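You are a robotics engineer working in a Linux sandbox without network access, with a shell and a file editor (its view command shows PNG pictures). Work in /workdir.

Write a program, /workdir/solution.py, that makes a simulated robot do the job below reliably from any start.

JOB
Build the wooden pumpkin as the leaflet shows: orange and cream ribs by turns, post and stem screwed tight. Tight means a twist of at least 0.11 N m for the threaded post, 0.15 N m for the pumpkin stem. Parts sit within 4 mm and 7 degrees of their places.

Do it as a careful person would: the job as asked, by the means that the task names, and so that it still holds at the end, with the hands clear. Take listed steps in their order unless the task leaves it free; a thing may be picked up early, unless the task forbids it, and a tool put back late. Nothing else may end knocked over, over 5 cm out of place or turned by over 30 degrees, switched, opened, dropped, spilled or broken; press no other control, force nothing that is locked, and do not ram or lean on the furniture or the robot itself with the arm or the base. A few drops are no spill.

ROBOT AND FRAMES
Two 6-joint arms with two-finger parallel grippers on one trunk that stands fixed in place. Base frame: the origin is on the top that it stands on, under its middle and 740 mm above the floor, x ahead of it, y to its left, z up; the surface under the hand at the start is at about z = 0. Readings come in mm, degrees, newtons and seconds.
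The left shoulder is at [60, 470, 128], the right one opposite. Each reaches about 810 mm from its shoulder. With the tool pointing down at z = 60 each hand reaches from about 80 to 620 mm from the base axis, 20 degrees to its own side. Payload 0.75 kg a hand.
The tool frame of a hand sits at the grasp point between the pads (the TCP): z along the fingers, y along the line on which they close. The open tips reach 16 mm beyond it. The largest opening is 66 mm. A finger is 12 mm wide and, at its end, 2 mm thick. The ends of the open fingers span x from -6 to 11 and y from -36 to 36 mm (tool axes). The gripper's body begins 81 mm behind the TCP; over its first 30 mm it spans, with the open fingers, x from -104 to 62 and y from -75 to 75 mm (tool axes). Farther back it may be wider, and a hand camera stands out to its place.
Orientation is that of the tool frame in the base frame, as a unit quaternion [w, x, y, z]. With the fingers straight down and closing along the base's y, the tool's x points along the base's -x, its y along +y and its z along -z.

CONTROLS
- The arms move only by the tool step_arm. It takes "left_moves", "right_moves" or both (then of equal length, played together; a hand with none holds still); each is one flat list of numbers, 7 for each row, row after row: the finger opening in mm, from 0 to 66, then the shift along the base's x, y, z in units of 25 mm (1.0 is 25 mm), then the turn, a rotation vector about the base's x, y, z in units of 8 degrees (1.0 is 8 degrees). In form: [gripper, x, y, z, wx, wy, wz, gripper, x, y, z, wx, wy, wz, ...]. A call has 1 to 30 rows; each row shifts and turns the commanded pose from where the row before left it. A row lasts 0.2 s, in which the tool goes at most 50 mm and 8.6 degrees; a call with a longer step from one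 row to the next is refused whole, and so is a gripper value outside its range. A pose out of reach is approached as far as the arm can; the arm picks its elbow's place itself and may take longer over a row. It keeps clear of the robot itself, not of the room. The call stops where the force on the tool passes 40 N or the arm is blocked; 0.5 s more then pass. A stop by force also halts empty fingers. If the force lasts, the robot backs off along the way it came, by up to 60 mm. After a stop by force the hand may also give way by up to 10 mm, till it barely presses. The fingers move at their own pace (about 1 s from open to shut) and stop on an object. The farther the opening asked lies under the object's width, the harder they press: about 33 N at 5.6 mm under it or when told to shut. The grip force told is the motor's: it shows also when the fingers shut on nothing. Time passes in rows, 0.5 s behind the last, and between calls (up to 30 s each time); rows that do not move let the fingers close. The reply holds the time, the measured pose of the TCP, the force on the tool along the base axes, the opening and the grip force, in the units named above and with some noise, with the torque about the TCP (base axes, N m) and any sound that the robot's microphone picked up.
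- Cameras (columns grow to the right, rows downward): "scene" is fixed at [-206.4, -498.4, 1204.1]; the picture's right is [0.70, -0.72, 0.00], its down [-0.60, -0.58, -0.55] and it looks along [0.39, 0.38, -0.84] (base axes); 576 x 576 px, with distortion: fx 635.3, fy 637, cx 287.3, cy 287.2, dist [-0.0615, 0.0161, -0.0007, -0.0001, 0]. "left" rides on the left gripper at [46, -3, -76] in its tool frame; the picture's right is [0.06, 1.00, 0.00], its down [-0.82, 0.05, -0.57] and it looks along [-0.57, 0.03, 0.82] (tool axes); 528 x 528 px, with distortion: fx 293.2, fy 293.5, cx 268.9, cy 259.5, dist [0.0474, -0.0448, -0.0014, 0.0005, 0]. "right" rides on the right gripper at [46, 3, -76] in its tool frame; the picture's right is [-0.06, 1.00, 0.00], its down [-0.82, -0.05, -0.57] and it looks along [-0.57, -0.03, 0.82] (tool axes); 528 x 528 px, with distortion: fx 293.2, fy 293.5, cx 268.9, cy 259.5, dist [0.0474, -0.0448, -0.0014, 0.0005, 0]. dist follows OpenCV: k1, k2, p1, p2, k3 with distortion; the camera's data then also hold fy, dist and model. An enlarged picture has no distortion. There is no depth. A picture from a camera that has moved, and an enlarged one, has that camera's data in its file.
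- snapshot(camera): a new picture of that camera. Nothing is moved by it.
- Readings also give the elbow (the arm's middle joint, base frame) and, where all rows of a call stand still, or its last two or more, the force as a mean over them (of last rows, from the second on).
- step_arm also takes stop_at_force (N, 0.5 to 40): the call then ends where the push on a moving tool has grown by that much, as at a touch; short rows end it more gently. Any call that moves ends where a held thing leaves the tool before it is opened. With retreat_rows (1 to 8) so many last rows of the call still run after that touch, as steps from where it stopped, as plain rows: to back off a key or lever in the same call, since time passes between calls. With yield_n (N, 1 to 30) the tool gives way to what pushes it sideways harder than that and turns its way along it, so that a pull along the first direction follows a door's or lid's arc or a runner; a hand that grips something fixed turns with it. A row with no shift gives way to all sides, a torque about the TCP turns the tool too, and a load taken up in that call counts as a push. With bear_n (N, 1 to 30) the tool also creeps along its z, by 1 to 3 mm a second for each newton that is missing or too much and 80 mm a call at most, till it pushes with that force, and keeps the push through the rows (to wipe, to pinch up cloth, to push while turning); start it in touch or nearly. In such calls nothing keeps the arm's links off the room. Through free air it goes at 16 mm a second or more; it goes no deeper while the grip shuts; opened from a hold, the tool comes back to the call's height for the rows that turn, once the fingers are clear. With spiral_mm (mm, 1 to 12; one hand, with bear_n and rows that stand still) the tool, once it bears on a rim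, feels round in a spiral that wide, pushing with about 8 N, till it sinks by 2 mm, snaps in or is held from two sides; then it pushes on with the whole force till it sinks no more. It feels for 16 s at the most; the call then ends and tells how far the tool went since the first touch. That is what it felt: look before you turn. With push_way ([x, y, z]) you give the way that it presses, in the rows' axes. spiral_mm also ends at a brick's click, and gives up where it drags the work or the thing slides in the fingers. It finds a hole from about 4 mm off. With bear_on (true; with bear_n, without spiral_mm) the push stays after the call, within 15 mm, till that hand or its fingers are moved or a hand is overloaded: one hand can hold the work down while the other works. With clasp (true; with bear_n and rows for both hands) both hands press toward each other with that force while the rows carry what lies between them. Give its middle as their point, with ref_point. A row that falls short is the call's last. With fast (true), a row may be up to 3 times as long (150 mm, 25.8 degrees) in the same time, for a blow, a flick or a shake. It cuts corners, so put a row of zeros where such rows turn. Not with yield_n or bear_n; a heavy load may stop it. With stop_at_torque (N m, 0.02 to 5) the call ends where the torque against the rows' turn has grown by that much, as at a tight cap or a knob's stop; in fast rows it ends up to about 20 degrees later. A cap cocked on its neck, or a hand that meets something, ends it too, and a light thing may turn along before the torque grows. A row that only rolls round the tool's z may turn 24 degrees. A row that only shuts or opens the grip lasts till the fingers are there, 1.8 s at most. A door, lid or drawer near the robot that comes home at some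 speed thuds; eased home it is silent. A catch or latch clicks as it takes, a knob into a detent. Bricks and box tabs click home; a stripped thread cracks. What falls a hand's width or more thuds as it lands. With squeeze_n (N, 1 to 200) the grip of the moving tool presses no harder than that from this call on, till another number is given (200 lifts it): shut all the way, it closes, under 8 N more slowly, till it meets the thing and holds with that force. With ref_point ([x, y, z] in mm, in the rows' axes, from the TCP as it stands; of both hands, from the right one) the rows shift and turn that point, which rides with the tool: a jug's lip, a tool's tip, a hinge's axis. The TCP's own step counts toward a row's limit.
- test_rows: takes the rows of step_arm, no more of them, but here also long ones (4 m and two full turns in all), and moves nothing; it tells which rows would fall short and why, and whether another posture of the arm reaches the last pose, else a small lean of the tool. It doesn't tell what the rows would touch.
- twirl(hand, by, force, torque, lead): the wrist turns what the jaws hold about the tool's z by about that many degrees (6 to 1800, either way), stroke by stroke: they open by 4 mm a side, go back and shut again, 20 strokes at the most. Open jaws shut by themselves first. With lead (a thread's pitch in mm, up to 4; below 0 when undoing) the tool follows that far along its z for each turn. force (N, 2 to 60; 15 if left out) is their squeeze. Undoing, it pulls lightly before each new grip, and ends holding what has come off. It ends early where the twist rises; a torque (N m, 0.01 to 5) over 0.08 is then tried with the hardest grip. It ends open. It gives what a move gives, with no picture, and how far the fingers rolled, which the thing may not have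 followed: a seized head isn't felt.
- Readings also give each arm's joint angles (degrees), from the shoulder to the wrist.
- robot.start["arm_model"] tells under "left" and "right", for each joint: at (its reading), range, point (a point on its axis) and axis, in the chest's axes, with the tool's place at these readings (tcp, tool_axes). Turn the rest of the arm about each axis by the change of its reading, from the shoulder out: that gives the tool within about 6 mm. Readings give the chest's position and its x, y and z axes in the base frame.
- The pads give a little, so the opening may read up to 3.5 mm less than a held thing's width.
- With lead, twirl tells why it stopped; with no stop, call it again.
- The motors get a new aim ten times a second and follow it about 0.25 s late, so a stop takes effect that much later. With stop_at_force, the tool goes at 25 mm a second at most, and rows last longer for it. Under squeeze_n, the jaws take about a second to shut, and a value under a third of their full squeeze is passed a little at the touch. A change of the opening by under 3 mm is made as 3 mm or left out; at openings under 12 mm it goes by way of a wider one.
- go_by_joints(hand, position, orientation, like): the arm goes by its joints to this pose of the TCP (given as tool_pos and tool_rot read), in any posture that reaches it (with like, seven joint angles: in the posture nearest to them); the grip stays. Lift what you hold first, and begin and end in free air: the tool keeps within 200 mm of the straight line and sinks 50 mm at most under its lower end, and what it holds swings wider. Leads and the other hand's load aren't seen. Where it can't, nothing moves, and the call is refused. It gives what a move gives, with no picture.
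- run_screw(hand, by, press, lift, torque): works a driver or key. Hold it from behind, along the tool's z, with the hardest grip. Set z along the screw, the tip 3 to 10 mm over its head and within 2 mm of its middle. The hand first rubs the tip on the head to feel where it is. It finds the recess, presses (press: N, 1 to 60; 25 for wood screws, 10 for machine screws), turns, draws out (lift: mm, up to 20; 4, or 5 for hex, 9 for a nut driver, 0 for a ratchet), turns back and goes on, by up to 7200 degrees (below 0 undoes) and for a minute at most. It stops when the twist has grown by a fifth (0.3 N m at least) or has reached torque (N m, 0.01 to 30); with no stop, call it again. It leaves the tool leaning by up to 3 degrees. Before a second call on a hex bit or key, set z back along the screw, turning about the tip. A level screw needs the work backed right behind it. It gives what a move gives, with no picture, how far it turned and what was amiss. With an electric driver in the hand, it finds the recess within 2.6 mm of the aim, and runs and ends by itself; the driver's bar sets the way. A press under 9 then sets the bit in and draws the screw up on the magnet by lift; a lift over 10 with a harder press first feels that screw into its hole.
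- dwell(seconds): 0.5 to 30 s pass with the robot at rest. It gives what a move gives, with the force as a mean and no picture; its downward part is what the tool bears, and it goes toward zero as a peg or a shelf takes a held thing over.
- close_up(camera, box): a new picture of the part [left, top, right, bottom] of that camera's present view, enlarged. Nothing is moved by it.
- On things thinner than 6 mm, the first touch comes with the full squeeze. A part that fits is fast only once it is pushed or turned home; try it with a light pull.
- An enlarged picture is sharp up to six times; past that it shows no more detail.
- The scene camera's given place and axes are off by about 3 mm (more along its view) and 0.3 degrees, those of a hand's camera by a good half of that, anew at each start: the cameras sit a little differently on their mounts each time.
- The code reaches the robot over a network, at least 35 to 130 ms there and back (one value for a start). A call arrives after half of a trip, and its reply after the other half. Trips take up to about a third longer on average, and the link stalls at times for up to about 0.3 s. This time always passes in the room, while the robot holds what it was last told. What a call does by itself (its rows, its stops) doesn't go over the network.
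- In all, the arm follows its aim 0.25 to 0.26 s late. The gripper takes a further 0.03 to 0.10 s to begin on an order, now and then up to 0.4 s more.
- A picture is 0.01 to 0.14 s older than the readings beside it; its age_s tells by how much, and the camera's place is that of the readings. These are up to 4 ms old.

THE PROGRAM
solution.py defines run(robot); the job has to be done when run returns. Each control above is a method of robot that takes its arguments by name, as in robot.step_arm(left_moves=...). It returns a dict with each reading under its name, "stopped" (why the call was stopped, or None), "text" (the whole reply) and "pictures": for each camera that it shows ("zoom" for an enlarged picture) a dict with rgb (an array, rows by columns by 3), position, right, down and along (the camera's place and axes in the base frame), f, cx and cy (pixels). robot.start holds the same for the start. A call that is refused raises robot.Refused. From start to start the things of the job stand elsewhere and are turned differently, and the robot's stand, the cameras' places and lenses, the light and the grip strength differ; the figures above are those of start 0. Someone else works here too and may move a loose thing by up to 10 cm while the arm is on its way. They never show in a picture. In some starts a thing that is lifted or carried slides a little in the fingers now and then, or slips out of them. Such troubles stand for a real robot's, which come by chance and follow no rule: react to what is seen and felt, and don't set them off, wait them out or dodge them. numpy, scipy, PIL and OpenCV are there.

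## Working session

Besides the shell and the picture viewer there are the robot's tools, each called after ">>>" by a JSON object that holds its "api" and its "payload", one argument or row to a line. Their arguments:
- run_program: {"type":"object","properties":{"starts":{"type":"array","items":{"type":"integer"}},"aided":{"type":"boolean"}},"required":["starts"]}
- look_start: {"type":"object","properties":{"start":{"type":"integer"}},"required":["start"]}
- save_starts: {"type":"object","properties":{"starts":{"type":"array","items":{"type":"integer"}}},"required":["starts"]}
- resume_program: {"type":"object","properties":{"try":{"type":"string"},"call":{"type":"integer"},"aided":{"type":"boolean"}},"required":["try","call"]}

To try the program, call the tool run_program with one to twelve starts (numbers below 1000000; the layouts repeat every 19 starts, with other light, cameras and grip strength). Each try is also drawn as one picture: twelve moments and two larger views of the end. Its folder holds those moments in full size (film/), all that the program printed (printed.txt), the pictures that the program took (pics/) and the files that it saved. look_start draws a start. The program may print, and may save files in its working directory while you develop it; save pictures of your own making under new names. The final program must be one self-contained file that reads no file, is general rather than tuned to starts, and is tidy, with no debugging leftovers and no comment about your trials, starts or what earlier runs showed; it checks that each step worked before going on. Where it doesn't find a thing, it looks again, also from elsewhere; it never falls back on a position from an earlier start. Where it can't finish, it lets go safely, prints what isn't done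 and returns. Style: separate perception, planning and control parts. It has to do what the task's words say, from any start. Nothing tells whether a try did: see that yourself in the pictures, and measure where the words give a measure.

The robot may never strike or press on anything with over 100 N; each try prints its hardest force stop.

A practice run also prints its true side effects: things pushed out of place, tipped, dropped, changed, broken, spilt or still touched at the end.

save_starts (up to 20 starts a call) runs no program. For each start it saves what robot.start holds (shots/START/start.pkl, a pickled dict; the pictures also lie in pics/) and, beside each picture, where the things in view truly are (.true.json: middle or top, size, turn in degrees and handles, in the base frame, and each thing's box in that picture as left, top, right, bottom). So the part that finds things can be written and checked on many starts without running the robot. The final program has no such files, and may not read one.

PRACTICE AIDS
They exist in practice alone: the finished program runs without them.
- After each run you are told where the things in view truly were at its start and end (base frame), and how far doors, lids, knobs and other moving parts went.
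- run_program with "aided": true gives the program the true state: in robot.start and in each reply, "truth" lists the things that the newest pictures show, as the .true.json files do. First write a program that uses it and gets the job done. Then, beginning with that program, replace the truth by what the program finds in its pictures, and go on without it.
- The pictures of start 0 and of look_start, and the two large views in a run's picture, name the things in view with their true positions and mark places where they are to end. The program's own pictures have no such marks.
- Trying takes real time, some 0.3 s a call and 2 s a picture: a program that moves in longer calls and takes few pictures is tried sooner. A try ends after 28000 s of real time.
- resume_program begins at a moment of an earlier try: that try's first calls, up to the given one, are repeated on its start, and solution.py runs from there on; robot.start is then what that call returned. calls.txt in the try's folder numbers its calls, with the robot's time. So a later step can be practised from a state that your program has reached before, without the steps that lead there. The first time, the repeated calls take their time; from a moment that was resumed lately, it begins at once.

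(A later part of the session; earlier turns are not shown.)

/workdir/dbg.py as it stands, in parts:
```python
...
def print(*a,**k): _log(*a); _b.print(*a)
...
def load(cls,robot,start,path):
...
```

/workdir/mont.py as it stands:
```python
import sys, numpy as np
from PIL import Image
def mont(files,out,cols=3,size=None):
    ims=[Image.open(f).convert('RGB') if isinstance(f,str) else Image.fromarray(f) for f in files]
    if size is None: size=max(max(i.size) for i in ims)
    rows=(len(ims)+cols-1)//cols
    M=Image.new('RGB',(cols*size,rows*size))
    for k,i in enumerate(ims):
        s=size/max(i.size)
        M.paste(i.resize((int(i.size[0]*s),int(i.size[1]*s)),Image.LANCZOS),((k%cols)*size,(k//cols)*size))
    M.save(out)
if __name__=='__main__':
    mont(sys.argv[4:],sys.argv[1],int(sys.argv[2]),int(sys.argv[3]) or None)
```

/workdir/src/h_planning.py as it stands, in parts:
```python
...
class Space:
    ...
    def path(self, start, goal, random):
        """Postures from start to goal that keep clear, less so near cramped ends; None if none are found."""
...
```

>>> {"api": "run_program", "payload": {
  "starts": [2020,2021,2022,2023,2024,2025,2026,2027,2028,2029,2030,2031]
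}}

```text
start 2020: the program ran to its end; ended at 1485 s after 1230 calls; force stops 0; side effects: none; picture: runs/083_start2020/film.png
truly, at the start (base frame, mm): round pumpkin base middle [229.0, -83.0, 19.0], turned -93.0 degrees; orange rib middle [371.0, 407.0, 78.0], turned -157.0 degrees; cream rib middle [406.0, 326.0, 78.0], turned -157.0 degrees; orange rib middle [389.0, 367.0, 78.0], turned -157.0 degrees; cream rib middle [441.0, -277.0, 78.0], turned -141.0 degrees; orange rib middle [414.0, -243.0, 78.0], turned -141.0 degrees; cream rib middle [424.0, 286.0, 78.0], turned -157.0 degrees; orange rib middle [469.0, -311.0, 78.0], turned -141.0 degrees; cream rib middle [497.0, -345.0, 78.0], turned -141.0 degrees; green crown middle [233.0, 145.0, 11.0], turned -88.0 degrees; wooden leaf middle [214.0, -294.0, 43.0], turned -149.0 degrees; wooden leaf middle [236.0, -332.0, 43.0], turned -149.0 degrees; threaded post middle [435.0, 243.0, 81.0], turned 113.0 degrees; pumpkin stem middle [245.0, -214.0, 22.0], turned 88.0 degrees; short rib rack middle [450.0, -298.0, 11.0], turned -51.0 degrees; leaf block middle [245.0, -301.0, 11.0], turned -59.0 degrees
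truly, at the end (base frame, mm): round pumpkin base middle [230.0, -83.0, 19.0], turned -94.0 degrees; orange rib middle [235.0, -20.0, 80.0], turned 86.0 degrees; cream rib middle [183.0, -125.0, 80.0], turned -139.0 degrees; orange rib middle [226.0, -146.0, 80.0], turned -94.0 degrees; cream rib middle [189.0, -35.0, 80.0], turned 131.0 degrees; orange rib middle [167.0, -79.0, 80.0], turned 176.0 degrees; cream rib middle [278.0, -42.0, 80.0], turned 41.0 degrees; orange rib middle [294.0, -88.0, 80.0], turned -3.0 degrees; cream rib middle [272.0, -131.0, 80.0], turned -49.0 degrees; green crown middle [231.0, -84.0, 153.0], turned -4.0 degrees; wooden leaf middle [187.0, -81.0, 184.0], turned 176.0 degrees; wooden leaf middle [275.0, -87.0, 184.0], turned -4.0 degrees; threaded post middle [230.0, -83.0, 99.0], turned -108.0 degrees; pumpkin stem middle [230.0, -83.0, 186.0], turned 60.0 degrees; leaf pane middle [280.0, -939.0, 66.0], turned 0.0 degrees; leaf pane middle [280.0, -987.0, 66.0], turned 0.0 degrees
The post is tight: it has borne a twist of 0.21 N m.
The stem is tight: it has borne a twist of 0.23 N m.
The pumpkin is built.

start 2021: the program ran to its end; ended at 1670 s after 1372 calls; force stops 0; side effects: none; picture: runs/083_start2021/film.png
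truly, at the start (base frame, mm): round pumpkin base middle [259.0, -73.0, 19.0], turned -82.0 degrees; orange rib middle [352.0, 451.0, 78.0], turned 178.0 degrees; cream rib middle [348.0, 363.0, 78.0], turned 178.0 degrees; orange rib middle [350.0, 407.0, 78.0], turned 178.0 degrees; cream rib middle [477.0, -283.0, 78.0], turned -151.0 degrees; orange rib middle [455.0, -244.0, 78.0], turned -151.0 degrees; cream rib middle [346.0, 319.0, 78.0], turned 178.0 degrees; orange rib middle [498.0, -321.0, 78.0], turned -151.0 degrees; cream rib middle [520.0, -360.0, 78.0], turned -151.0 degrees; green crown middle [154.0, 123.0, 11.0], turned -98.0 degrees; wooden leaf middle [245.0, -310.0, 43.0], turned -177.0 degrees; wooden leaf middle [248.0, -354.0, 43.0], turned -177.0 degrees; threaded post middle [338.0, 276.0, 81.0], turned 88.0 degrees; pumpkin stem middle [102.0, -202.0, 22.0], turned 74.0 degrees; long rib rack middle [341.0, 364.0, 11.0], turned -92.0 degrees; short rib rack middle [482.0, -305.0, 11.0], turned -61.0 degrees
truly, at the end (base frame, mm): round pumpkin base middle [261.0, -74.0, 19.0], turned -83.0 degrees; orange rib middle [210.0, -35.0, 80.0], turned 142.0 degrees; cream rib middle [269.0, -137.0, 80.0], turned -83.0 degrees; orange rib middle [299.0, -24.0, 80.0], turned 52.0 degrees; cream rib middle [324.0, -68.0, 80.0], turned 7.0 degrees; orange rib middle [311.0, -112.0, 80.0], turned -38.0 degrees; cream rib middle [253.0, -11.0, 80.0], turned 98.0 degrees; orange rib middle [222.0, -124.0, 80.0], turned -128.0 degrees; cream rib middle [198.0, -82.0, 80.0], turned -173.0 degrees; green crown middle [261.0, -75.0, 153.0], turned -39.0 degrees; wooden leaf middle [295.0, -102.0, 184.0], turned -39.0 degrees; wooden leaf middle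 [226.0, -47.0, 184.0], turned 141.0 degrees; threaded post middle [261.0, -74.0, 99.0], turned 83.0 degrees; pumpkin stem middle [261.0, -74.0, 186.0], turned 69.0 degrees; long rib rack middle [340.0, 364.0, 11.0], turned -93.0 degrees; turkey wing middle [267.0, 820.0, 27.0], turned -180.0 degrees
Trouble: the left arm stopped: out of reach.
The post is tight: it has borne a twist of 0.20 N m.
The stem is tight: it has borne a twist of 0.21 N m.
The pumpkin is built.

start 2022: the program ran to its end; ended at 1474 s after 1230 calls; force stops 0; side effects: none; picture: runs/083_start2022/film.png
truly, at the start (base frame, mm): round pumpkin base middle [234.0, -21.0, 19.0], turned -101.0 degrees; orange rib middle [495.0, 357.0, 78.0], turned 141.0 degrees; cream rib middle [439.0, 289.0, 78.0], turned 141.0 degrees; orange rib middle [467.0, 323.0, 78.0], turned 141.0 degrees; cream rib middle [458.0, -331.0, 78.0], turned 152.0 degrees; orange rib middle [479.0, -292.0, 78.0], turned 152.0 degrees; cream rib middle [411.0, 255.0, 78.0], turned 141.0 degrees; orange rib middle [437.0, -370.0, 78.0], turned 152.0 degrees; cream rib middle [417.0, -409.0, 78.0], turned 152.0 degrees; green crown middle [257.0, 188.0, 11.0], turned -102.0 degrees; wooden leaf middle [217.0, -286.0, 43.0], turned -165.0 degrees; wooden leaf middle [229.0, -328.0, 43.0], turned -165.0 degrees; threaded post middle [378.0, 225.0, 81.0], turned 51.0 degrees; pumpkin stem middle [228.0, -178.0, 22.0], turned 64.0 degrees; long rib rack middle [434.0, 293.0, 11.0], turned -129.0 degrees; leaf block middle [245.0, -301.0, 11.0], turned -75.0 degrees
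truly, at the end (base frame, mm): round pumpkin base middle [233.0, -21.0, 19.0], turned -100.0 degrees; orange rib middle [284.0, 17.0, 80.0], turned 35.0 degrees; cream rib middle [244.0, 41.0, 80.0], turned 80.0 degrees; orange rib middle [197.0, 31.0, 80.0], turned 125.0 degrees; cream rib middle [296.0, -30.0, 80.0], turned -10.0 degrees; orange rib middle [269.0, -73.0, 80.0], turned -56.0 degrees; cream rib middle [171.0, -10.0, 80.0], turned 170.0 degrees; orange rib middle [181.0, -57.0, 80.0], turned -145.0 degrees; cream rib middle [221.0, -83.0, 80.0], turned -100.0 degrees; green crown middle [233.0, -21.0, 153.0], turned 124.0 degrees; wooden leaf middle [257.0, -58.0, 184.0], turned -56.0 degrees; wooden leaf middle [208.0, 15.0, 184.0], turned 124.0 degrees; threaded post middle [233.0, -21.0, 99.0], turned 162.0 degrees; pumpkin stem middle [233.0, -21.0, 186.0], turned 56.0 degrees; leaf pane middle [280.0, -939.0, 66.0], turned 0.0 degrees; leaf pane middle [280.0, -987.0, 66.0], turned 0.0 degrees
The post is tight: it has borne a twist of 0.24 N m.
The stem is tight: it has borne a twist of 0.23 N m.
The pumpkin is built.

start 2023: the program ran to its end; ended at 1560 s after 1215 calls; force stops 0; side effects: none; picture: runs/083_start2023/film.png
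truly, at the start (base frame, mm): round pumpkin base middle [243.0, -28.0, 19.0], turned -93.0 degrees; orange rib middle [444.0, 391.0, 78.0], turned -157.0 degrees; cream rib middle [478.0, 310.0, 78.0], turned -157.0 degrees; orange rib middle [461.0, 350.0, 78.0], turned -157.0 degrees; cream rib middle [483.0, -374.0, 78.0], turned 165.0 degrees; orange rib middle [494.0, -332.0, 78.0], turned 165.0 degrees; cream rib middle [494.0, 269.0, 78.0], turned -157.0 degrees; orange rib middle [471.0, -417.0, 78.0], turned 165.0 degrees; cream rib middle [460.0, -459.0, 78.0], turned 165.0 degrees; green crown middle [280.0, 140.0, 11.0], turned -65.0 degrees; wooden leaf middle [284.0, -327.0, 43.0], turned 143.0 degrees; wooden leaf middle [257.0, -362.0, 43.0], turned 143.0 degrees; threaded post middle [505.0, 226.0, 81.0], turned 113.0 degrees; pumpkin stem middle [195.0, -245.0, 22.0], turned 99.0 degrees; long rib rack middle [471.0, 307.0, 11.0], turned -67.0 degrees; leaf block middle [289.0, -359.0, 11.0], turned -127.0 degrees
truly, at the end (base frame, mm): round pumpkin base middle [243.0, -28.0, 19.0], turned -94.0 degrees; orange rib middle [179.0, -24.0, 80.0], turned 177.0 degrees; cream rib middle [201.0, 20.0, 80.0], turned 131.0 degrees; orange rib middle [247.0, 36.0, 80.0], turned 86.0 degrees; cream rib middle [195.0, -69.0, 80.0], turned -138.0 degrees; orange rib middle [239.0, -91.0, 80.0], turned -93.0 degrees; cream rib middle [290.0, 14.0, 80.0], turned 41.0 degrees; orange rib middle [306.0, -31.0, 80.0], turned -3.0 degrees; cream rib middle [285.0, -75.0, 80.0], turned -48.0 degrees; green crown middle [243.0, -28.0, 153.0], turned -4.0 degrees; wooden leaf middle [287.0, -31.0, 184.0], turned -4.0 degrees; wooden leaf middle [199.0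, -25.0, 184.0], turned 176.0 degrees; threaded post middle [243.0, -28.0, 99.0], turned 60.0 degrees; pumpkin stem middle [243.0, -28.0, 186.0], turned 130.0 degrees; leaf block middle [287.0, -361.0, 11.0], turned -126.0 degrees; short rib rack middle [468.0, -394.0, 11.0], turned -105.0 degrees
The post is tight: it has borne a twist of 0.23 N m.
The stem is tight: it has borne a twist of 0.23 N m.
The pumpkin is built.

start 2024: the program ran to its end; ended at 1443 s after 1208 calls; force stops 0; side effects: none; picture: runs/083_start2024/film.png
truly, at the start (base frame, mm): round pumpkin base middle [249.0, -43.0, 19.0], turned -65.0 degrees; orange rib middle [366.0, 402.0, 78.0], turned -144.0 degrees; cream rib middle [418.0, 331.0, 78.0], turned -144.0 degrees; orange rib middle [392.0, 367.0, 78.0], turned -144.0 degrees; cream rib middle [477.0, -382.0, 78.0], turned 153.0 degrees; orange rib middle [497.0, -343.0, 78.0], turned 153.0 degrees; cream rib middle [444.0, 295.0, 78.0], turned -144.0 degrees; orange rib middle [458.0, -421.0, 78.0], turned 153.0 degrees; cream rib middle [438.0, -461.0, 78.0], turned 153.0 degrees; green crown middle [170.0, 175.0, 11.0], turned -90.0 degrees; wooden leaf middle [177.0, -318.0, 43.0], turned -143.0 degrees; wooden leaf middle [203.0, -353.0, 43.0], turned -143.0 degrees; threaded post middle [464.0, 256.0, 81.0], turned 126.0 degrees; pumpkin stem middle [349.0, -212.0, 22.0], turned 97.0 degrees; short rib rack middle [462.0, -399.0, 11.0], turned -117.0 degrees; long rib rack middle [412.0, 327.0, 11.0], turned -54.0 degrees
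truly, at the end (base frame, mm): round pumpkin base middle [250.0, -43.0, 19.0], turned -65.0 degrees; orange rib middle [307.0, -17.0, 80.0], turned 25.0 degrees; cream rib middle [190.0, -21.0, 80.0], turned 160.0 degrees; orange rib middle [223.0, 14.0, 80.0], turned 115.0 degrees; cream rib middle [309.0, -65.0, 80.0], turned -20.0 degrees; orange rib middle [276.0, -101.0, 80.0], turned -65.0 degrees; cream rib middle [272.0, 16.0, 80.0], turned 70.0 degrees; orange rib middle [192.0, -70.0, 80.0], turned -156.0 degrees; cream rib middle [228.0, -103.0, 80.0], turned -110.0 degrees; green crown middle [249.0, -43.0, 153.0], turned -63.0 degrees; wooden leaf middle [268.0, -83.0, 184.0], turned -63.0 degrees; wooden leaf middle [229.0, -4.0, 184.0], turned 117.0 degrees; threaded post middle [250.0, -43.0, 99.0], turned 55.0 degrees; pumpkin stem middle [250.0, -43.0, 186.0], turned 154.0 degrees; leaf pane middle [280.0, -939.0, 66.0], turned 0.0 degrees; leaf pane middle [280.0, -987.0, 66.0], turned 0.0 degrees
The post is tight: it has borne a twist of 0.24 N m.
The stem is tight: it has borne a twist of 0.23 N m.
The pumpkin is built.

start 2025: the program ran to its end; ended at 1620 s after 1297 calls; force stops 0; side effects: none; picture: runs/083_start2025/film.png
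truly, at the start (base frame, mm): round pumpkin base middle [252.0, -4.0, 19.0], turned -76.0 degrees; orange rib middle [429.0, 399.0, 78.0], turned 176.0 degrees; cream rib middle [423.0, 312.0, 78.0], turned 176.0 degrees; orange rib middle [426.0, 356.0, 78.0], turned 176.0 degrees; cream rib middle [560.0, -272.0, 78.0], turned -179.0 degrees; orange rib middle [560.0, -228.0, 78.0], turned -179.0 degrees; cream rib middle [419.0, 268.0, 78.0], turned 176.0 degrees; orange rib middle [561.0, -316.0, 78.0], turned -179.0 degrees; cream rib middle [562.0, -360.0, 78.0], turned -179.0 degrees; green crown middle [255.0, 207.0, 11.0], turned -126.0 degrees; wooden leaf middle [340.0, -223.0, 43.0], turned 177.0 degrees; wooden leaf middle [338.0, -267.0, 43.0], turned 177.0 degrees; threaded post middle [410.0, 224.0, 81.0], turned 86.0 degrees; pumpkin stem middle [256.0, -161.0, 22.0], turned 83.0 degrees; long rib rack middle [416.0, 312.0, 11.0], turned -94.0 degrees; leaf block middle [362.0, -246.0, 11.0], turned -93.0 degrees
truly, at the end (base frame, mm): round pumpkin base middle [259.0, -10.0, 19.0], turned -82.0 degrees; orange rib middle [322.0, -1.0, 80.0], turned 8.0 degrees; cream rib middle [209.0, 28.0, 80.0], turned 143.0 degrees; orange rib middle [250.0, 53.0, 80.0], turned 98.0 degrees; cream rib middle [310.0, -48.0, 80.0], turned -37.0 degrees; orange rib middle [268.0, -72.0, 80.0], turned -82.0 degrees; cream rib middle [297.0, 41.0, 80.0], turned 53.0 degrees; orange rib middle [196.0, -18.0, 80.0], turned -172.0 degrees; cream rib middle [221.0, -60.0, 80.0], turned -127.0 degrees; green crown middle [258.0, -10.0, 153.0], turned 97.0 degrees; wooden leaf middle [264.0, -53.0, 184.0], turned -83.0 degrees; wooden leaf middle [252.0, 34.0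, 184.0], turned 97.0 degrees; threaded post middle [259.0, -10.0, 99.0], turned 129.0 degrees; pumpkin stem middle [259.0, -10.0, 186.0], turned 46.0 degrees; turkey wing middle [317.0, 870.0, 27.0], turned -180.0 degrees; figure rack middle [440.0, 955.0, 37.0], turned -90.0 degrees
The post is tight: it has borne a twist of 0.23 N m.
Trouble: the crown is not where it was.
Trouble: the stem does not screw down.
The stem is tight: it has borne a twist of 0.25 N m.
The pumpkin is built.

start 2026: the program ran to its end; ended at 1602 s after 1270 calls; force stops 0; side effects: none; picture: runs/083_start2026/film.png
truly, at the start (base frame, mm): round pumpkin base middle [236.0, -41.0, 19.0], turned -71.0 degrees; orange rib middle [451.0, 400.0, 78.0], turned -156.0 degrees; cream rib middle [487.0, 319.0, 78.0], turned -156.0 degrees; orange rib middle [469.0, 360.0, 78.0], turned -156.0 degrees; cream rib middle [437.0, -299.0, 78.0], turned 171.0 degrees; orange rib middle [444.0, -256.0, 78.0], turned 171.0 degrees; cream rib middle [505.0, 279.0, 78.0], turned -156.0 degrees; orange rib middle [430.0, -342.0, 78.0], turned 171.0 degrees; cream rib middle [423.0, -386.0, 78.0], turned 171.0 degrees; green crown middle [307.0, 140.0, 11.0], turned -59.0 degrees; wooden leaf middle [168.0, -264.0, 43.0], turned -163.0 degrees; wooden leaf middle [181.0, -306.0, 43.0], turned -163.0 degrees; threaded post middle [517.0, 236.0, 81.0], turned 114.0 degrees; pumpkin stem middle [287.0, -211.0, 22.0], turned 84.0 degrees; short rib rack middle [427.0, -320.0, 11.0], turned -99.0 degrees; leaf block middle [197.0, -278.0, 11.0], turned -73.0 degrees
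truly, at the end (base frame, mm): round pumpkin base middle [238.0, -45.0, 19.0], turned -73.0 degrees; orange rib middle [298.0, -24.0, 80.0], turned 17.0 degrees; cream rib middle [182.0, -15.0, 80.0], turned 152.0 degrees; orange rib middle [220.0, 16.0, 80.0], turned 107.0 degrees; cream rib middle [294.0, -75.0, 80.0], turned -28.0 degrees; orange rib middle [177.0, -61.0, 80.0], turned -163.0 degrees; cream rib middle [268.0, 11.0, 80.0], turned 62.0 degrees; orange rib middle [256.0, -105.0, 80.0], turned -73.0 degrees; cream rib middle [208.0, -101.0, 80.0], turned -119.0 degrees; green crown middle [237.0, -44.0, 153.0], turned -74.0 degrees; wooden leaf middle [249.0, -87.0, 184.0], turned -74.0 degrees; wooden leaf middle [225.0, -2.0, 184.0], turned 106.0 degrees; threaded post middle [238.0, -45.0, 99.0], turned 49.0 degrees; pumpkin stem middle [238.0, -45.0, 186.0], turned 147.0 degrees; turkey feet middle [436.0, 830.0, 25.0], turned -90.0 degrees; figure rack middle [440.0, 905.0, 37.0], turned -90.0 degrees
The post is tight: it has borne a twist of 0.22 N m.
The stem is tight: it has borne a twist of 0.23 N m.
The pumpkin is built.

start 2027: the program ran to its end; ended at 1579 s after 1260 calls; force stops 0; side effects: none; picture: runs/083_start2027/film.png
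truly, at the start (base frame, mm): round pumpkin base middle [215.0, -22.0, 19.0], turned -99.0 degrees; orange rib middle [389.0, 449.0, 78.0], turned -155.0 degrees; cream rib middle [427.0, 369.0, 78.0], turned -155.0 degrees; orange rib middle [408.0, 409.0, 78.0], turned -155.0 degrees; cream rib middle [478.0, -256.0, 78.0], turned -152.0 degrees; orange rib middle [457.0, -217.0, 78.0], turned -152.0 degrees; cream rib middle [446.0, 329.0, 78.0], turned -155.0 degrees; orange rib middle [499.0, -295.0, 78.0], turned -152.0 degrees; cream rib middle [519.0, -334.0, 78.0], turned -152.0 degrees; green crown middle [372.0, 173.0, 11.0], turned -118.0 degrees; wooden leaf middle [138.0, -204.0, 43.0], turned -174.0 degrees; wooden leaf middle [143.0, -247.0, 43.0], turned -174.0 degrees; threaded post middle [458.0, 287.0, 81.0], turned 115.0 degrees; pumpkin stem middle [371.0, -104.0, 22.0], turned 93.0 degrees; short rib rack middle [482.0, -279.0, 11.0], turned -62.0 degrees; long rib rack middle [421.0, 366.0, 11.0], turned -65.0 degrees
truly, at the end (base frame, mm): round pumpkin base middle [216.0, -23.0, 19.0], turned -100.0 degrees; orange rib middle [180.0, 29.0, 80.0], turned 125.0 degrees; cream rib middle [154.0, -12.0, 80.0], turned 169.0 degrees; orange rib middle [268.0, 13.0, 80.0], turned 35.0 degrees; cream rib middle [205.0, -85.0, 80.0], turned -100.0 degrees; orange rib middle [252.0, -75.0, 80.0], turned -56.0 degrees; cream rib middle [228.0, 40.0, 80.0], turned 80.0 degrees; orange rib middle [164.0, -59.0, 80.0], turned -146.0 degrees; cream rib middle [279.0, -34.0, 80.0], turned -10.0 degrees; green crown middle [216.0, -22.0, 153.0], turned -56.0 degrees; wooden leaf middle [191.0, 15.0, 184.0], turned 124.0 degrees; wooden leaf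 middle [240.0, -59.0, 184.0], turned -56.0 degrees; threaded post middle [216.0, -23.0, 99.0], turned -172.0 degrees; pumpkin stem middle [216.0, -23.0, 186.0], turned 38.0 degrees; leaf pane middle [280.0, -889.0, 66.0], turned 0.0 degrees; leaf pane middle [280.0, -937.0, 66.0], turned 0.0 degrees
The post is tight: it has borne a twist of 0.21 N m.
The stem is tight: it has borne a twist of 0.27 N m.
The pumpkin is built.

start 2028: the program ran to its end; ended at 1492 s after 1196 calls; force stops 0; side effects: none; picture: runs/083_start2028/film.png
truly, at the start (base frame, mm): round pumpkin base middle [191.0, -55.0, 19.0], turned -65.0 degrees; orange rib middle [418.0, 409.0, 78.0], turned 149.0 degrees; cream rib middle [373.0, 334.0, 78.0], turned 149.0 degrees; orange rib middle [396.0, 372.0, 78.0], turned 149.0 degrees; cream rib middle [517.0, -235.0, 78.0], turned -175.0 degrees; orange rib middle [513.0, -192.0, 78.0], turned -175.0 degrees; cream rib middle [351.0, 296.0, 78.0], turned 149.0 degrees; orange rib middle [521.0, -279.0, 78.0], turned -175.0 degrees; cream rib middle [525.0, -323.0, 78.0], turned -175.0 degrees; green crown middle [244.0, 136.0, 11.0], turned -98.0 degrees; wooden leaf middle [151.0, -233.0, 43.0], turned 169.0 degrees; wooden leaf middle [142.0, -276.0, 43.0], turned 169.0 degrees; threaded post middle [322.0, 262.0, 81.0], turned 59.0 degrees; pumpkin stem middle [240.0, -229.0, 22.0], turned 103.0 degrees; short rib rack middle [512.0, -258.0, 11.0], turned -85.0 degrees; long rib rack middle [368.0, 337.0, 11.0], turned -121.0 degrees
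truly, at the end (base frame, mm): round pumpkin base middle [191.0, -55.0, 19.0], turned -65.0 degrees; orange rib middle [213.0, 5.0, 80.0], turned 70.0 degrees; cream rib middle [162.0, 2.0, 80.0], turned 115.0 degrees; orange rib middle [131.0, -35.0, 80.0], turned 160.0 degrees; cream rib middle [218.0, -112.0, 80.0], turned -65.0 degrees; orange rib middle [169.0, -114.0, 80.0], turned -110.0 degrees; cream rib middle [248.0, -28.0, 80.0], turned 25.0 degrees; orange rib middle [251.0, -77.0, 80.0], turned -20.0 degrees; cream rib middle [134.0, -82.0, 80.0], turned -156.0 degrees; green crown middle [191.0, -54.0, 153.0], turned 159.0 degrees; wooden leaf middle [150.0, -38.0, 184.0], turned 159.0 degrees; wooden leaf middle [232.0, -70.0, 184.0], turned -21.0 degrees; threaded post middle [191.0, -55.0, 99.0], turned 159.0 degrees; pumpkin stem middle [191.0, -55.0, 186.0], turned 108.0 degrees; leaf pane middle [280.0, -939.0, 66.0], turned 0.0 degrees; leaf pane middle [280.0, -987.0, 66.0], turned 0.0 degrees
The post is tight: it has borne a twist of 0.22 N m.
The stem is tight: it has borne a twist of 0.24 N m.
The pumpkin is built.

start 2029: the program ran to its end; ended at 1636 s after 1264 calls; force stops 0; side effects: none; picture: runs/083_start2029/film.png
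truly, at the start (base frame, mm): round pumpkin base middle [262.0, -48.0, 19.0], turned -70.0 degrees; orange rib middle [487.0, 412.0, 78.0], turned 157.0 degrees; cream rib middle [452.0, 331.0, 78.0], turned 157.0 degrees; orange rib middle [469.0, 372.0, 78.0], turned 157.0 degrees; cream rib middle [519.0, -261.0, 78.0], turned 178.0 degrees; orange rib middle [520.0, -217.0, 78.0], turned 178.0 degrees; cream rib middle [435.0, 291.0, 78.0], turned 157.0 degrees; orange rib middle [517.0, -305.0, 78.0], turned 178.0 degrees; cream rib middle [515.0, -349.0, 78.0], turned 178.0 degrees; green crown middle [249.0, 149.0, 11.0], turned -99.0 degrees; wooden leaf middle [130.0, -311.0, 43.0], turned -158.0 degrees; wooden leaf middle [147.0, -352.0, 43.0], turned -158.0 degrees; threaded post middle [411.0, 253.0, 81.0], turned 67.0 degrees; pumpkin stem middle [185.0, -228.0, 22.0], turned 102.0 degrees; short rib rack middle [511.0, -283.0, 11.0], turned -92.0 degrees; long rib rack middle [446.0, 334.0, 11.0], turned -113.0 degrees
truly, at the end (base frame, mm): round pumpkin base middle [265.0, -49.0, 19.0], turned -72.0 degrees; orange rib middle [291.0, 9.0, 80.0], turned 63.0 degrees; cream rib middle [325.0, -29.0, 80.0], turned 18.0 degrees; orange rib middle [208.0, -20.0, 80.0], turned 154.0 degrees; cream rib middle [285.0, -109.0, 80.0], turned -72.0 degrees; orange rib middle [236.0, -106.0, 80.0], turned -117.0 degrees; cream rib middle [244.0, 11.0, 80.0], turned 108.0 degrees; orange rib middle [321.0, -77.0, 80.0], turned -27.0 degrees; cream rib middle [205.0, -69.0, 80.0], turned -162.0 degrees; green crown middle [264.0, -49.0, 153.0], turned -26.0 degrees; wooden leaf middle [225.0, -30.0, 184.0], turned 154.0 degrees; wooden leaf middle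 [304.0, -69.0, 184.0], turned -26.0 degrees; threaded post middle [265.0, -49.0, 99.0], turned -84.0 degrees; pumpkin stem middle [265.0, -49.0, 186.0], turned 107.0 degrees; turkey head middle [465.0, 820.0, 55.0], turned -90.0 degrees; turkey feet middle [386.0, 830.0, 25.0], turned -90.0 degrees
The post is tight: it has borne a twist of 0.23 N m.
The stem is tight: it has borne a twist of 0.21 N m.
The pumpkin is built.

start 2030: the program ran to its end; ended at 1507 s after 1205 calls; force stops 0; side effects: none; picture: runs/083_start2030/film.png
truly, at the start (base frame, mm): round pumpkin base middle [278.0, -58.0, 19.0], turned -108.0 degrees; orange rib middle [389.0, 409.0, 78.0], turned -170.0 degrees; cream rib middle [404.0, 323.0, 78.0], turned -170.0 degrees; orange rib middle [397.0, 366.0, 78.0], turned -170.0 degrees; cream rib middle [477.0, -346.0, 78.0], turned -158.0 degrees; orange rib middle [461.0, -305.0, 78.0], turned -158.0 degrees; cream rib middle [412.0, 280.0, 78.0], turned -170.0 degrees; orange rib middle [493.0, -387.0, 78.0], turned -158.0 degrees; cream rib middle [509.0, -428.0, 78.0], turned -158.0 degrees; green crown middle [234.0, 175.0, 11.0], turned -101.0 degrees; wooden leaf middle [283.0, -324.0, 43.0], turned -158.0 degrees; wooden leaf middle [300.0, -365.0, 43.0], turned -158.0 degrees; threaded post middle [414.0, 235.0, 81.0], turned 100.0 degrees; pumpkin stem middle [277.0, -226.0, 22.0], turned 116.0 degrees; long rib rack middle [398.0, 322.0, 11.0], turned -80.0 degrees; leaf block middle [313.0, -336.0, 11.0], turned -68.0 degrees
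truly, at the end (base frame, mm): round pumpkin base middle [278.0, -58.0, 19.0], turned -107.0 degrees; orange rib middle [297.0, 3.0, 80.0], turned 73.0 degrees; cream rib middle [308.0, -113.0, 80.0], turned -63.0 degrees; orange rib middle [218.0, -39.0, 80.0], turned 163.0 degrees; cream rib middle [334.0, -28.0, 80.0], turned 27.0 degrees; orange rib middle [260.0, -118.0, 80.0], turned -107.0 degrees; cream rib middle [249.0, -1.0, 80.0], turned 118.0 degrees; orange rib middle [339.0, -76.0, 80.0], turned -17.0 degrees; cream rib middle [222.0, -87.0, 80.0], turned -152.0 degrees; green crown middle [278.0, -57.0, 153.0], turned -17.0 degrees; wooden leaf middle [320.0, -71.0, 184.0], turned -17.0 degrees; wooden leaf middle [235.0, -44.0, 184.0], turned 163.0 degrees; threaded post middle [278.0, -58.0, 99.0], turned 58.0 degrees; pumpkin stem middle [278.0, -58.0, 186.0], turned -84.0 degrees; turkey wing middle [267.0, 820.0, 27.0], turned -180.0 degrees; long rib rack middle [395.0, 323.0, 11.0], turned -79.0 degrees
The post is tight: it has borne a twist of 0.22 N m.
Trouble: the stem is not where it was.
The stem is tight: it has borne a twist of 0.23 N m.
The pumpkin is built.

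start 2031: the program ran to its end; ended at 1482 s after 1217 calls; force stops 0; side effects: none; picture: runs/083_start2031/film.png
truly, at the start (base frame, mm): round pumpkin base middle [258.0, 0.0, 19.0], turned -123.0 degrees; orange rib middle [484.0, 471.0, 78.0], turned 174.0 degrees; cream rib middle [475.0, 383.0, 78.0], turned 174.0 degrees; orange rib middle [479.0, 427.0, 78.0], turned 174.0 degrees; cream rib middle [506.0, -329.0, 78.0], turned -157.0 degrees; orange rib middle [489.0, -289.0, 78.0], turned -157.0 degrees; cream rib middle [471.0, 339.0, 78.0], turned 174.0 degrees; orange rib middle [523.0, -370.0, 78.0], turned -157.0 degrees; cream rib middle [540.0, -410.0, 78.0], turned -157.0 degrees; green crown middle [317.0, 236.0, 11.0], turned -111.0 degrees; wooden leaf middle [181.0, -233.0, 43.0], turned -149.0 degrees; wooden leaf middle [204.0, -271.0, 43.0], turned -149.0 degrees; threaded post middle [460.0, 296.0, 81.0], turned 84.0 degrees; pumpkin stem middle [345.0, -178.0, 22.0], turned 95.0 degrees; leaf block middle [213.0, -240.0, 11.0], turned -59.0 degrees; long rib rack middle [468.0, 384.0, 11.0], turned -96.0 degrees
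truly, at the end (base frame, mm): round pumpkin base middle [259.0, -2.0, 19.0], turned -124.0 degrees; orange rib middle [321.0, 11.0, 80.0], turned 12.0 degrees; cream rib middle [206.0, 33.0, 80.0], turned 146.0 degrees; orange rib middle [247.0, 61.0, 80.0], turned 102.0 degrees; cream rib middle [224.0, -54.0, 80.0], turned -124.0 degrees; orange rib middle [272.0, -64.0, 80.0], turned -78.0 degrees; cream rib middle [292.0, 53.0, 80.0], turned 56.0 degrees; orange rib middle [197.0, -14.0, 80.0], turned -169.0 degrees; cream rib middle [312.0, -36.0, 80.0], turned -34.0 degrees; green crown middle [259.0, -1.0, 153.0], turned 100.0 degrees; wooden leaf middle [266.0, -45.0, 184.0], turned -80.0 degrees; wooden leaf middle [251.0, 42.0, 184.0], turned 100.0 degrees; threaded post middle [259.0, -2.0, 99.0], turned 135.0 degrees; pumpkin stem middle [259.0, -2.0, 186.0], turned 147.0 degrees; turkey feet middle [436.0, 880.0, 25.0], turned -90.0 degrees; turkey head middle [515.0, 870.0, 55.0], turned -90.0 degrees
The post is tight: it has borne a twist of 0.21 N m.
The stem is tight: it has borne a twist of 0.22 N m.
The pumpkin is built.
```

```bash
cd /workdir; for s in 2021 2025 2030; do echo == $s; grep -n "snapshot" runs/083_start$s/calls.txt | awk -F'[: ]' '$2>50{printf "%s@%s ",$2,$3}'; echo; ls runs/083_start$s/pics | grep -E "(scene|left|right).png" | sort -n | awk -F_ '$1>60' | tr '\n' ' '; echo; done
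```

```text
== 2021


== 2025
782@996.7 786@1007.5 
837_scene.png 841_left.png 
== 2030
853@1076.1 857@1082.8 861@1091.8 
906_scene.png 910_scene.png 914_right.png 
```

```bash
cd /workdir; python3 - <<'E'
import glob,json,os
from mont import mont
def pics(s,a,b):
    fs=sorted(glob.glob(f'runs/083_start{s}/pics/*.png'),key=lambda f:int(os.path.basename(f).split('_')[0]))
    return [f for f in fs if a<=int(os.path.basename(f).split('_')[0])<=b]
a=pics(2025,815,846); b=pics(2030,885,918)
print([os.path.basename(f)[:-4] for f in a]); print([os.path.basename(f)[:-4] for f in b])
mont(a[-12:]+b[-12:],'m.png',6,250)
E
```

```text
['815_zoom', '816_zoom', '817_zoom', '821_zoom', '822_zoom', '823_zoom', '825_zoom', '827_zoom', '833_zoom', '834_zoom', '835_zoom', '837_scene', '838_zoom', '841_left', '842_zoom', '843_zoom', '846_zoom']
['887_zoom', '888_zoom', '889_zoom', '893_zoom', '894_zoom', '895_zoom', '897_zoom', '899_zoom', '902_zoom', '903_zoom', '904_zoom', '905_zoom', '906_scene', '907_zoom', '910_scene', '911_zoom', '914_right', '915_zoom', '916_zoom']
```

View /workdir/m.png

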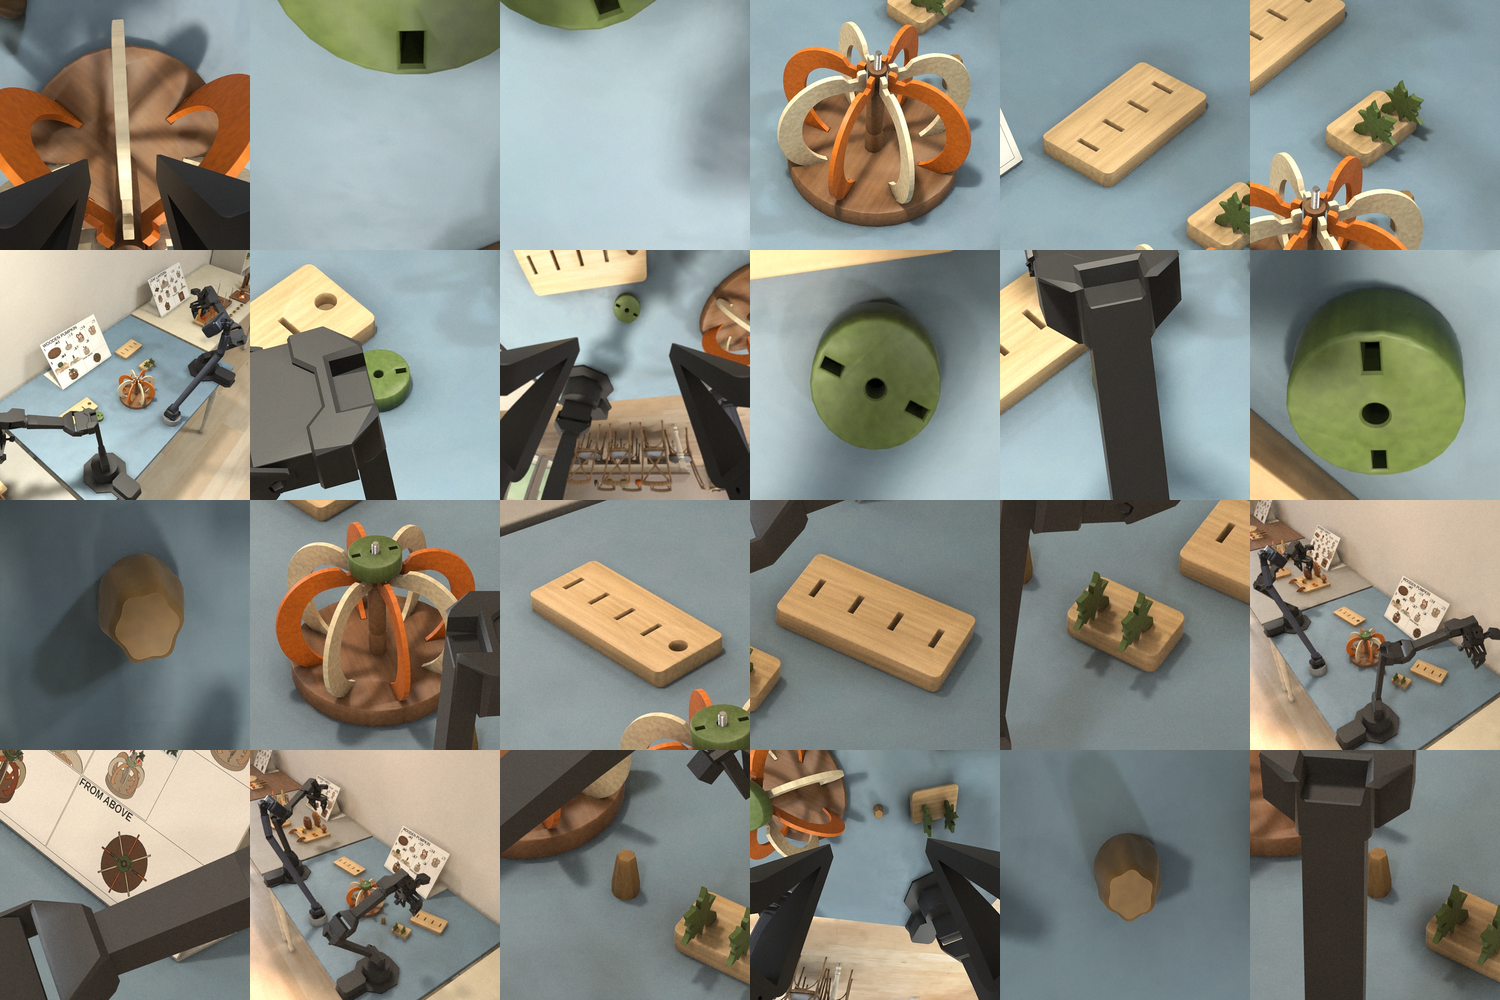

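```bash
cd /workdir; python3 - <<'E'
import glob,json,os
from mont import mont
def pics(s,a,b):
    fs=sorted(glob.glob(f'runs/083_start{s}/pics/*.png'),key=lambda f:int(os.path.basename(f).split('_')[0]))
    return [f for f in fs if a<=int(os.path.basename(f).split('_')[0])<=b]
a=pics(2025,985,1260)
print([(os.path.basename(f)[:-9],int(json.load(open(f[:-3]+'json'))['position'][2])) for f in a])
mont(a[:48],'m.png',8,190)
E
```

```text
[('998', 1380), ('999', 269), ('1031', 1380), ('1032', 264), ('1058', 1380), ('1059', 268), ('1093', 1380), ('1094', 269), ('1125', 1380), ('1126', 266), ('1150', 1380), ('1151', 268), ('1157', 1380), ('1158', 1380), ('1159', 1380), ('1161', 1380), ('1162', 319), ('1164', 289), ('1167', 309), ('1187', 1380), ('1188', 265), ('1198', 1380), ('1199', 252), ('1202', 1380), ('1203', 218), ('1205', 188), ('1208', 158), ('1222', 1380), ('1223', 151), ('1227', 1380), ('1228', 267), ('1229', 290), ('1237', 1380), ('1238', 267), ('1239', 296), ('1243', 1380), ('1244', 267), ('1245', 295), ('1252', 1380), ('1253', 267), ('1254', 283)]
```

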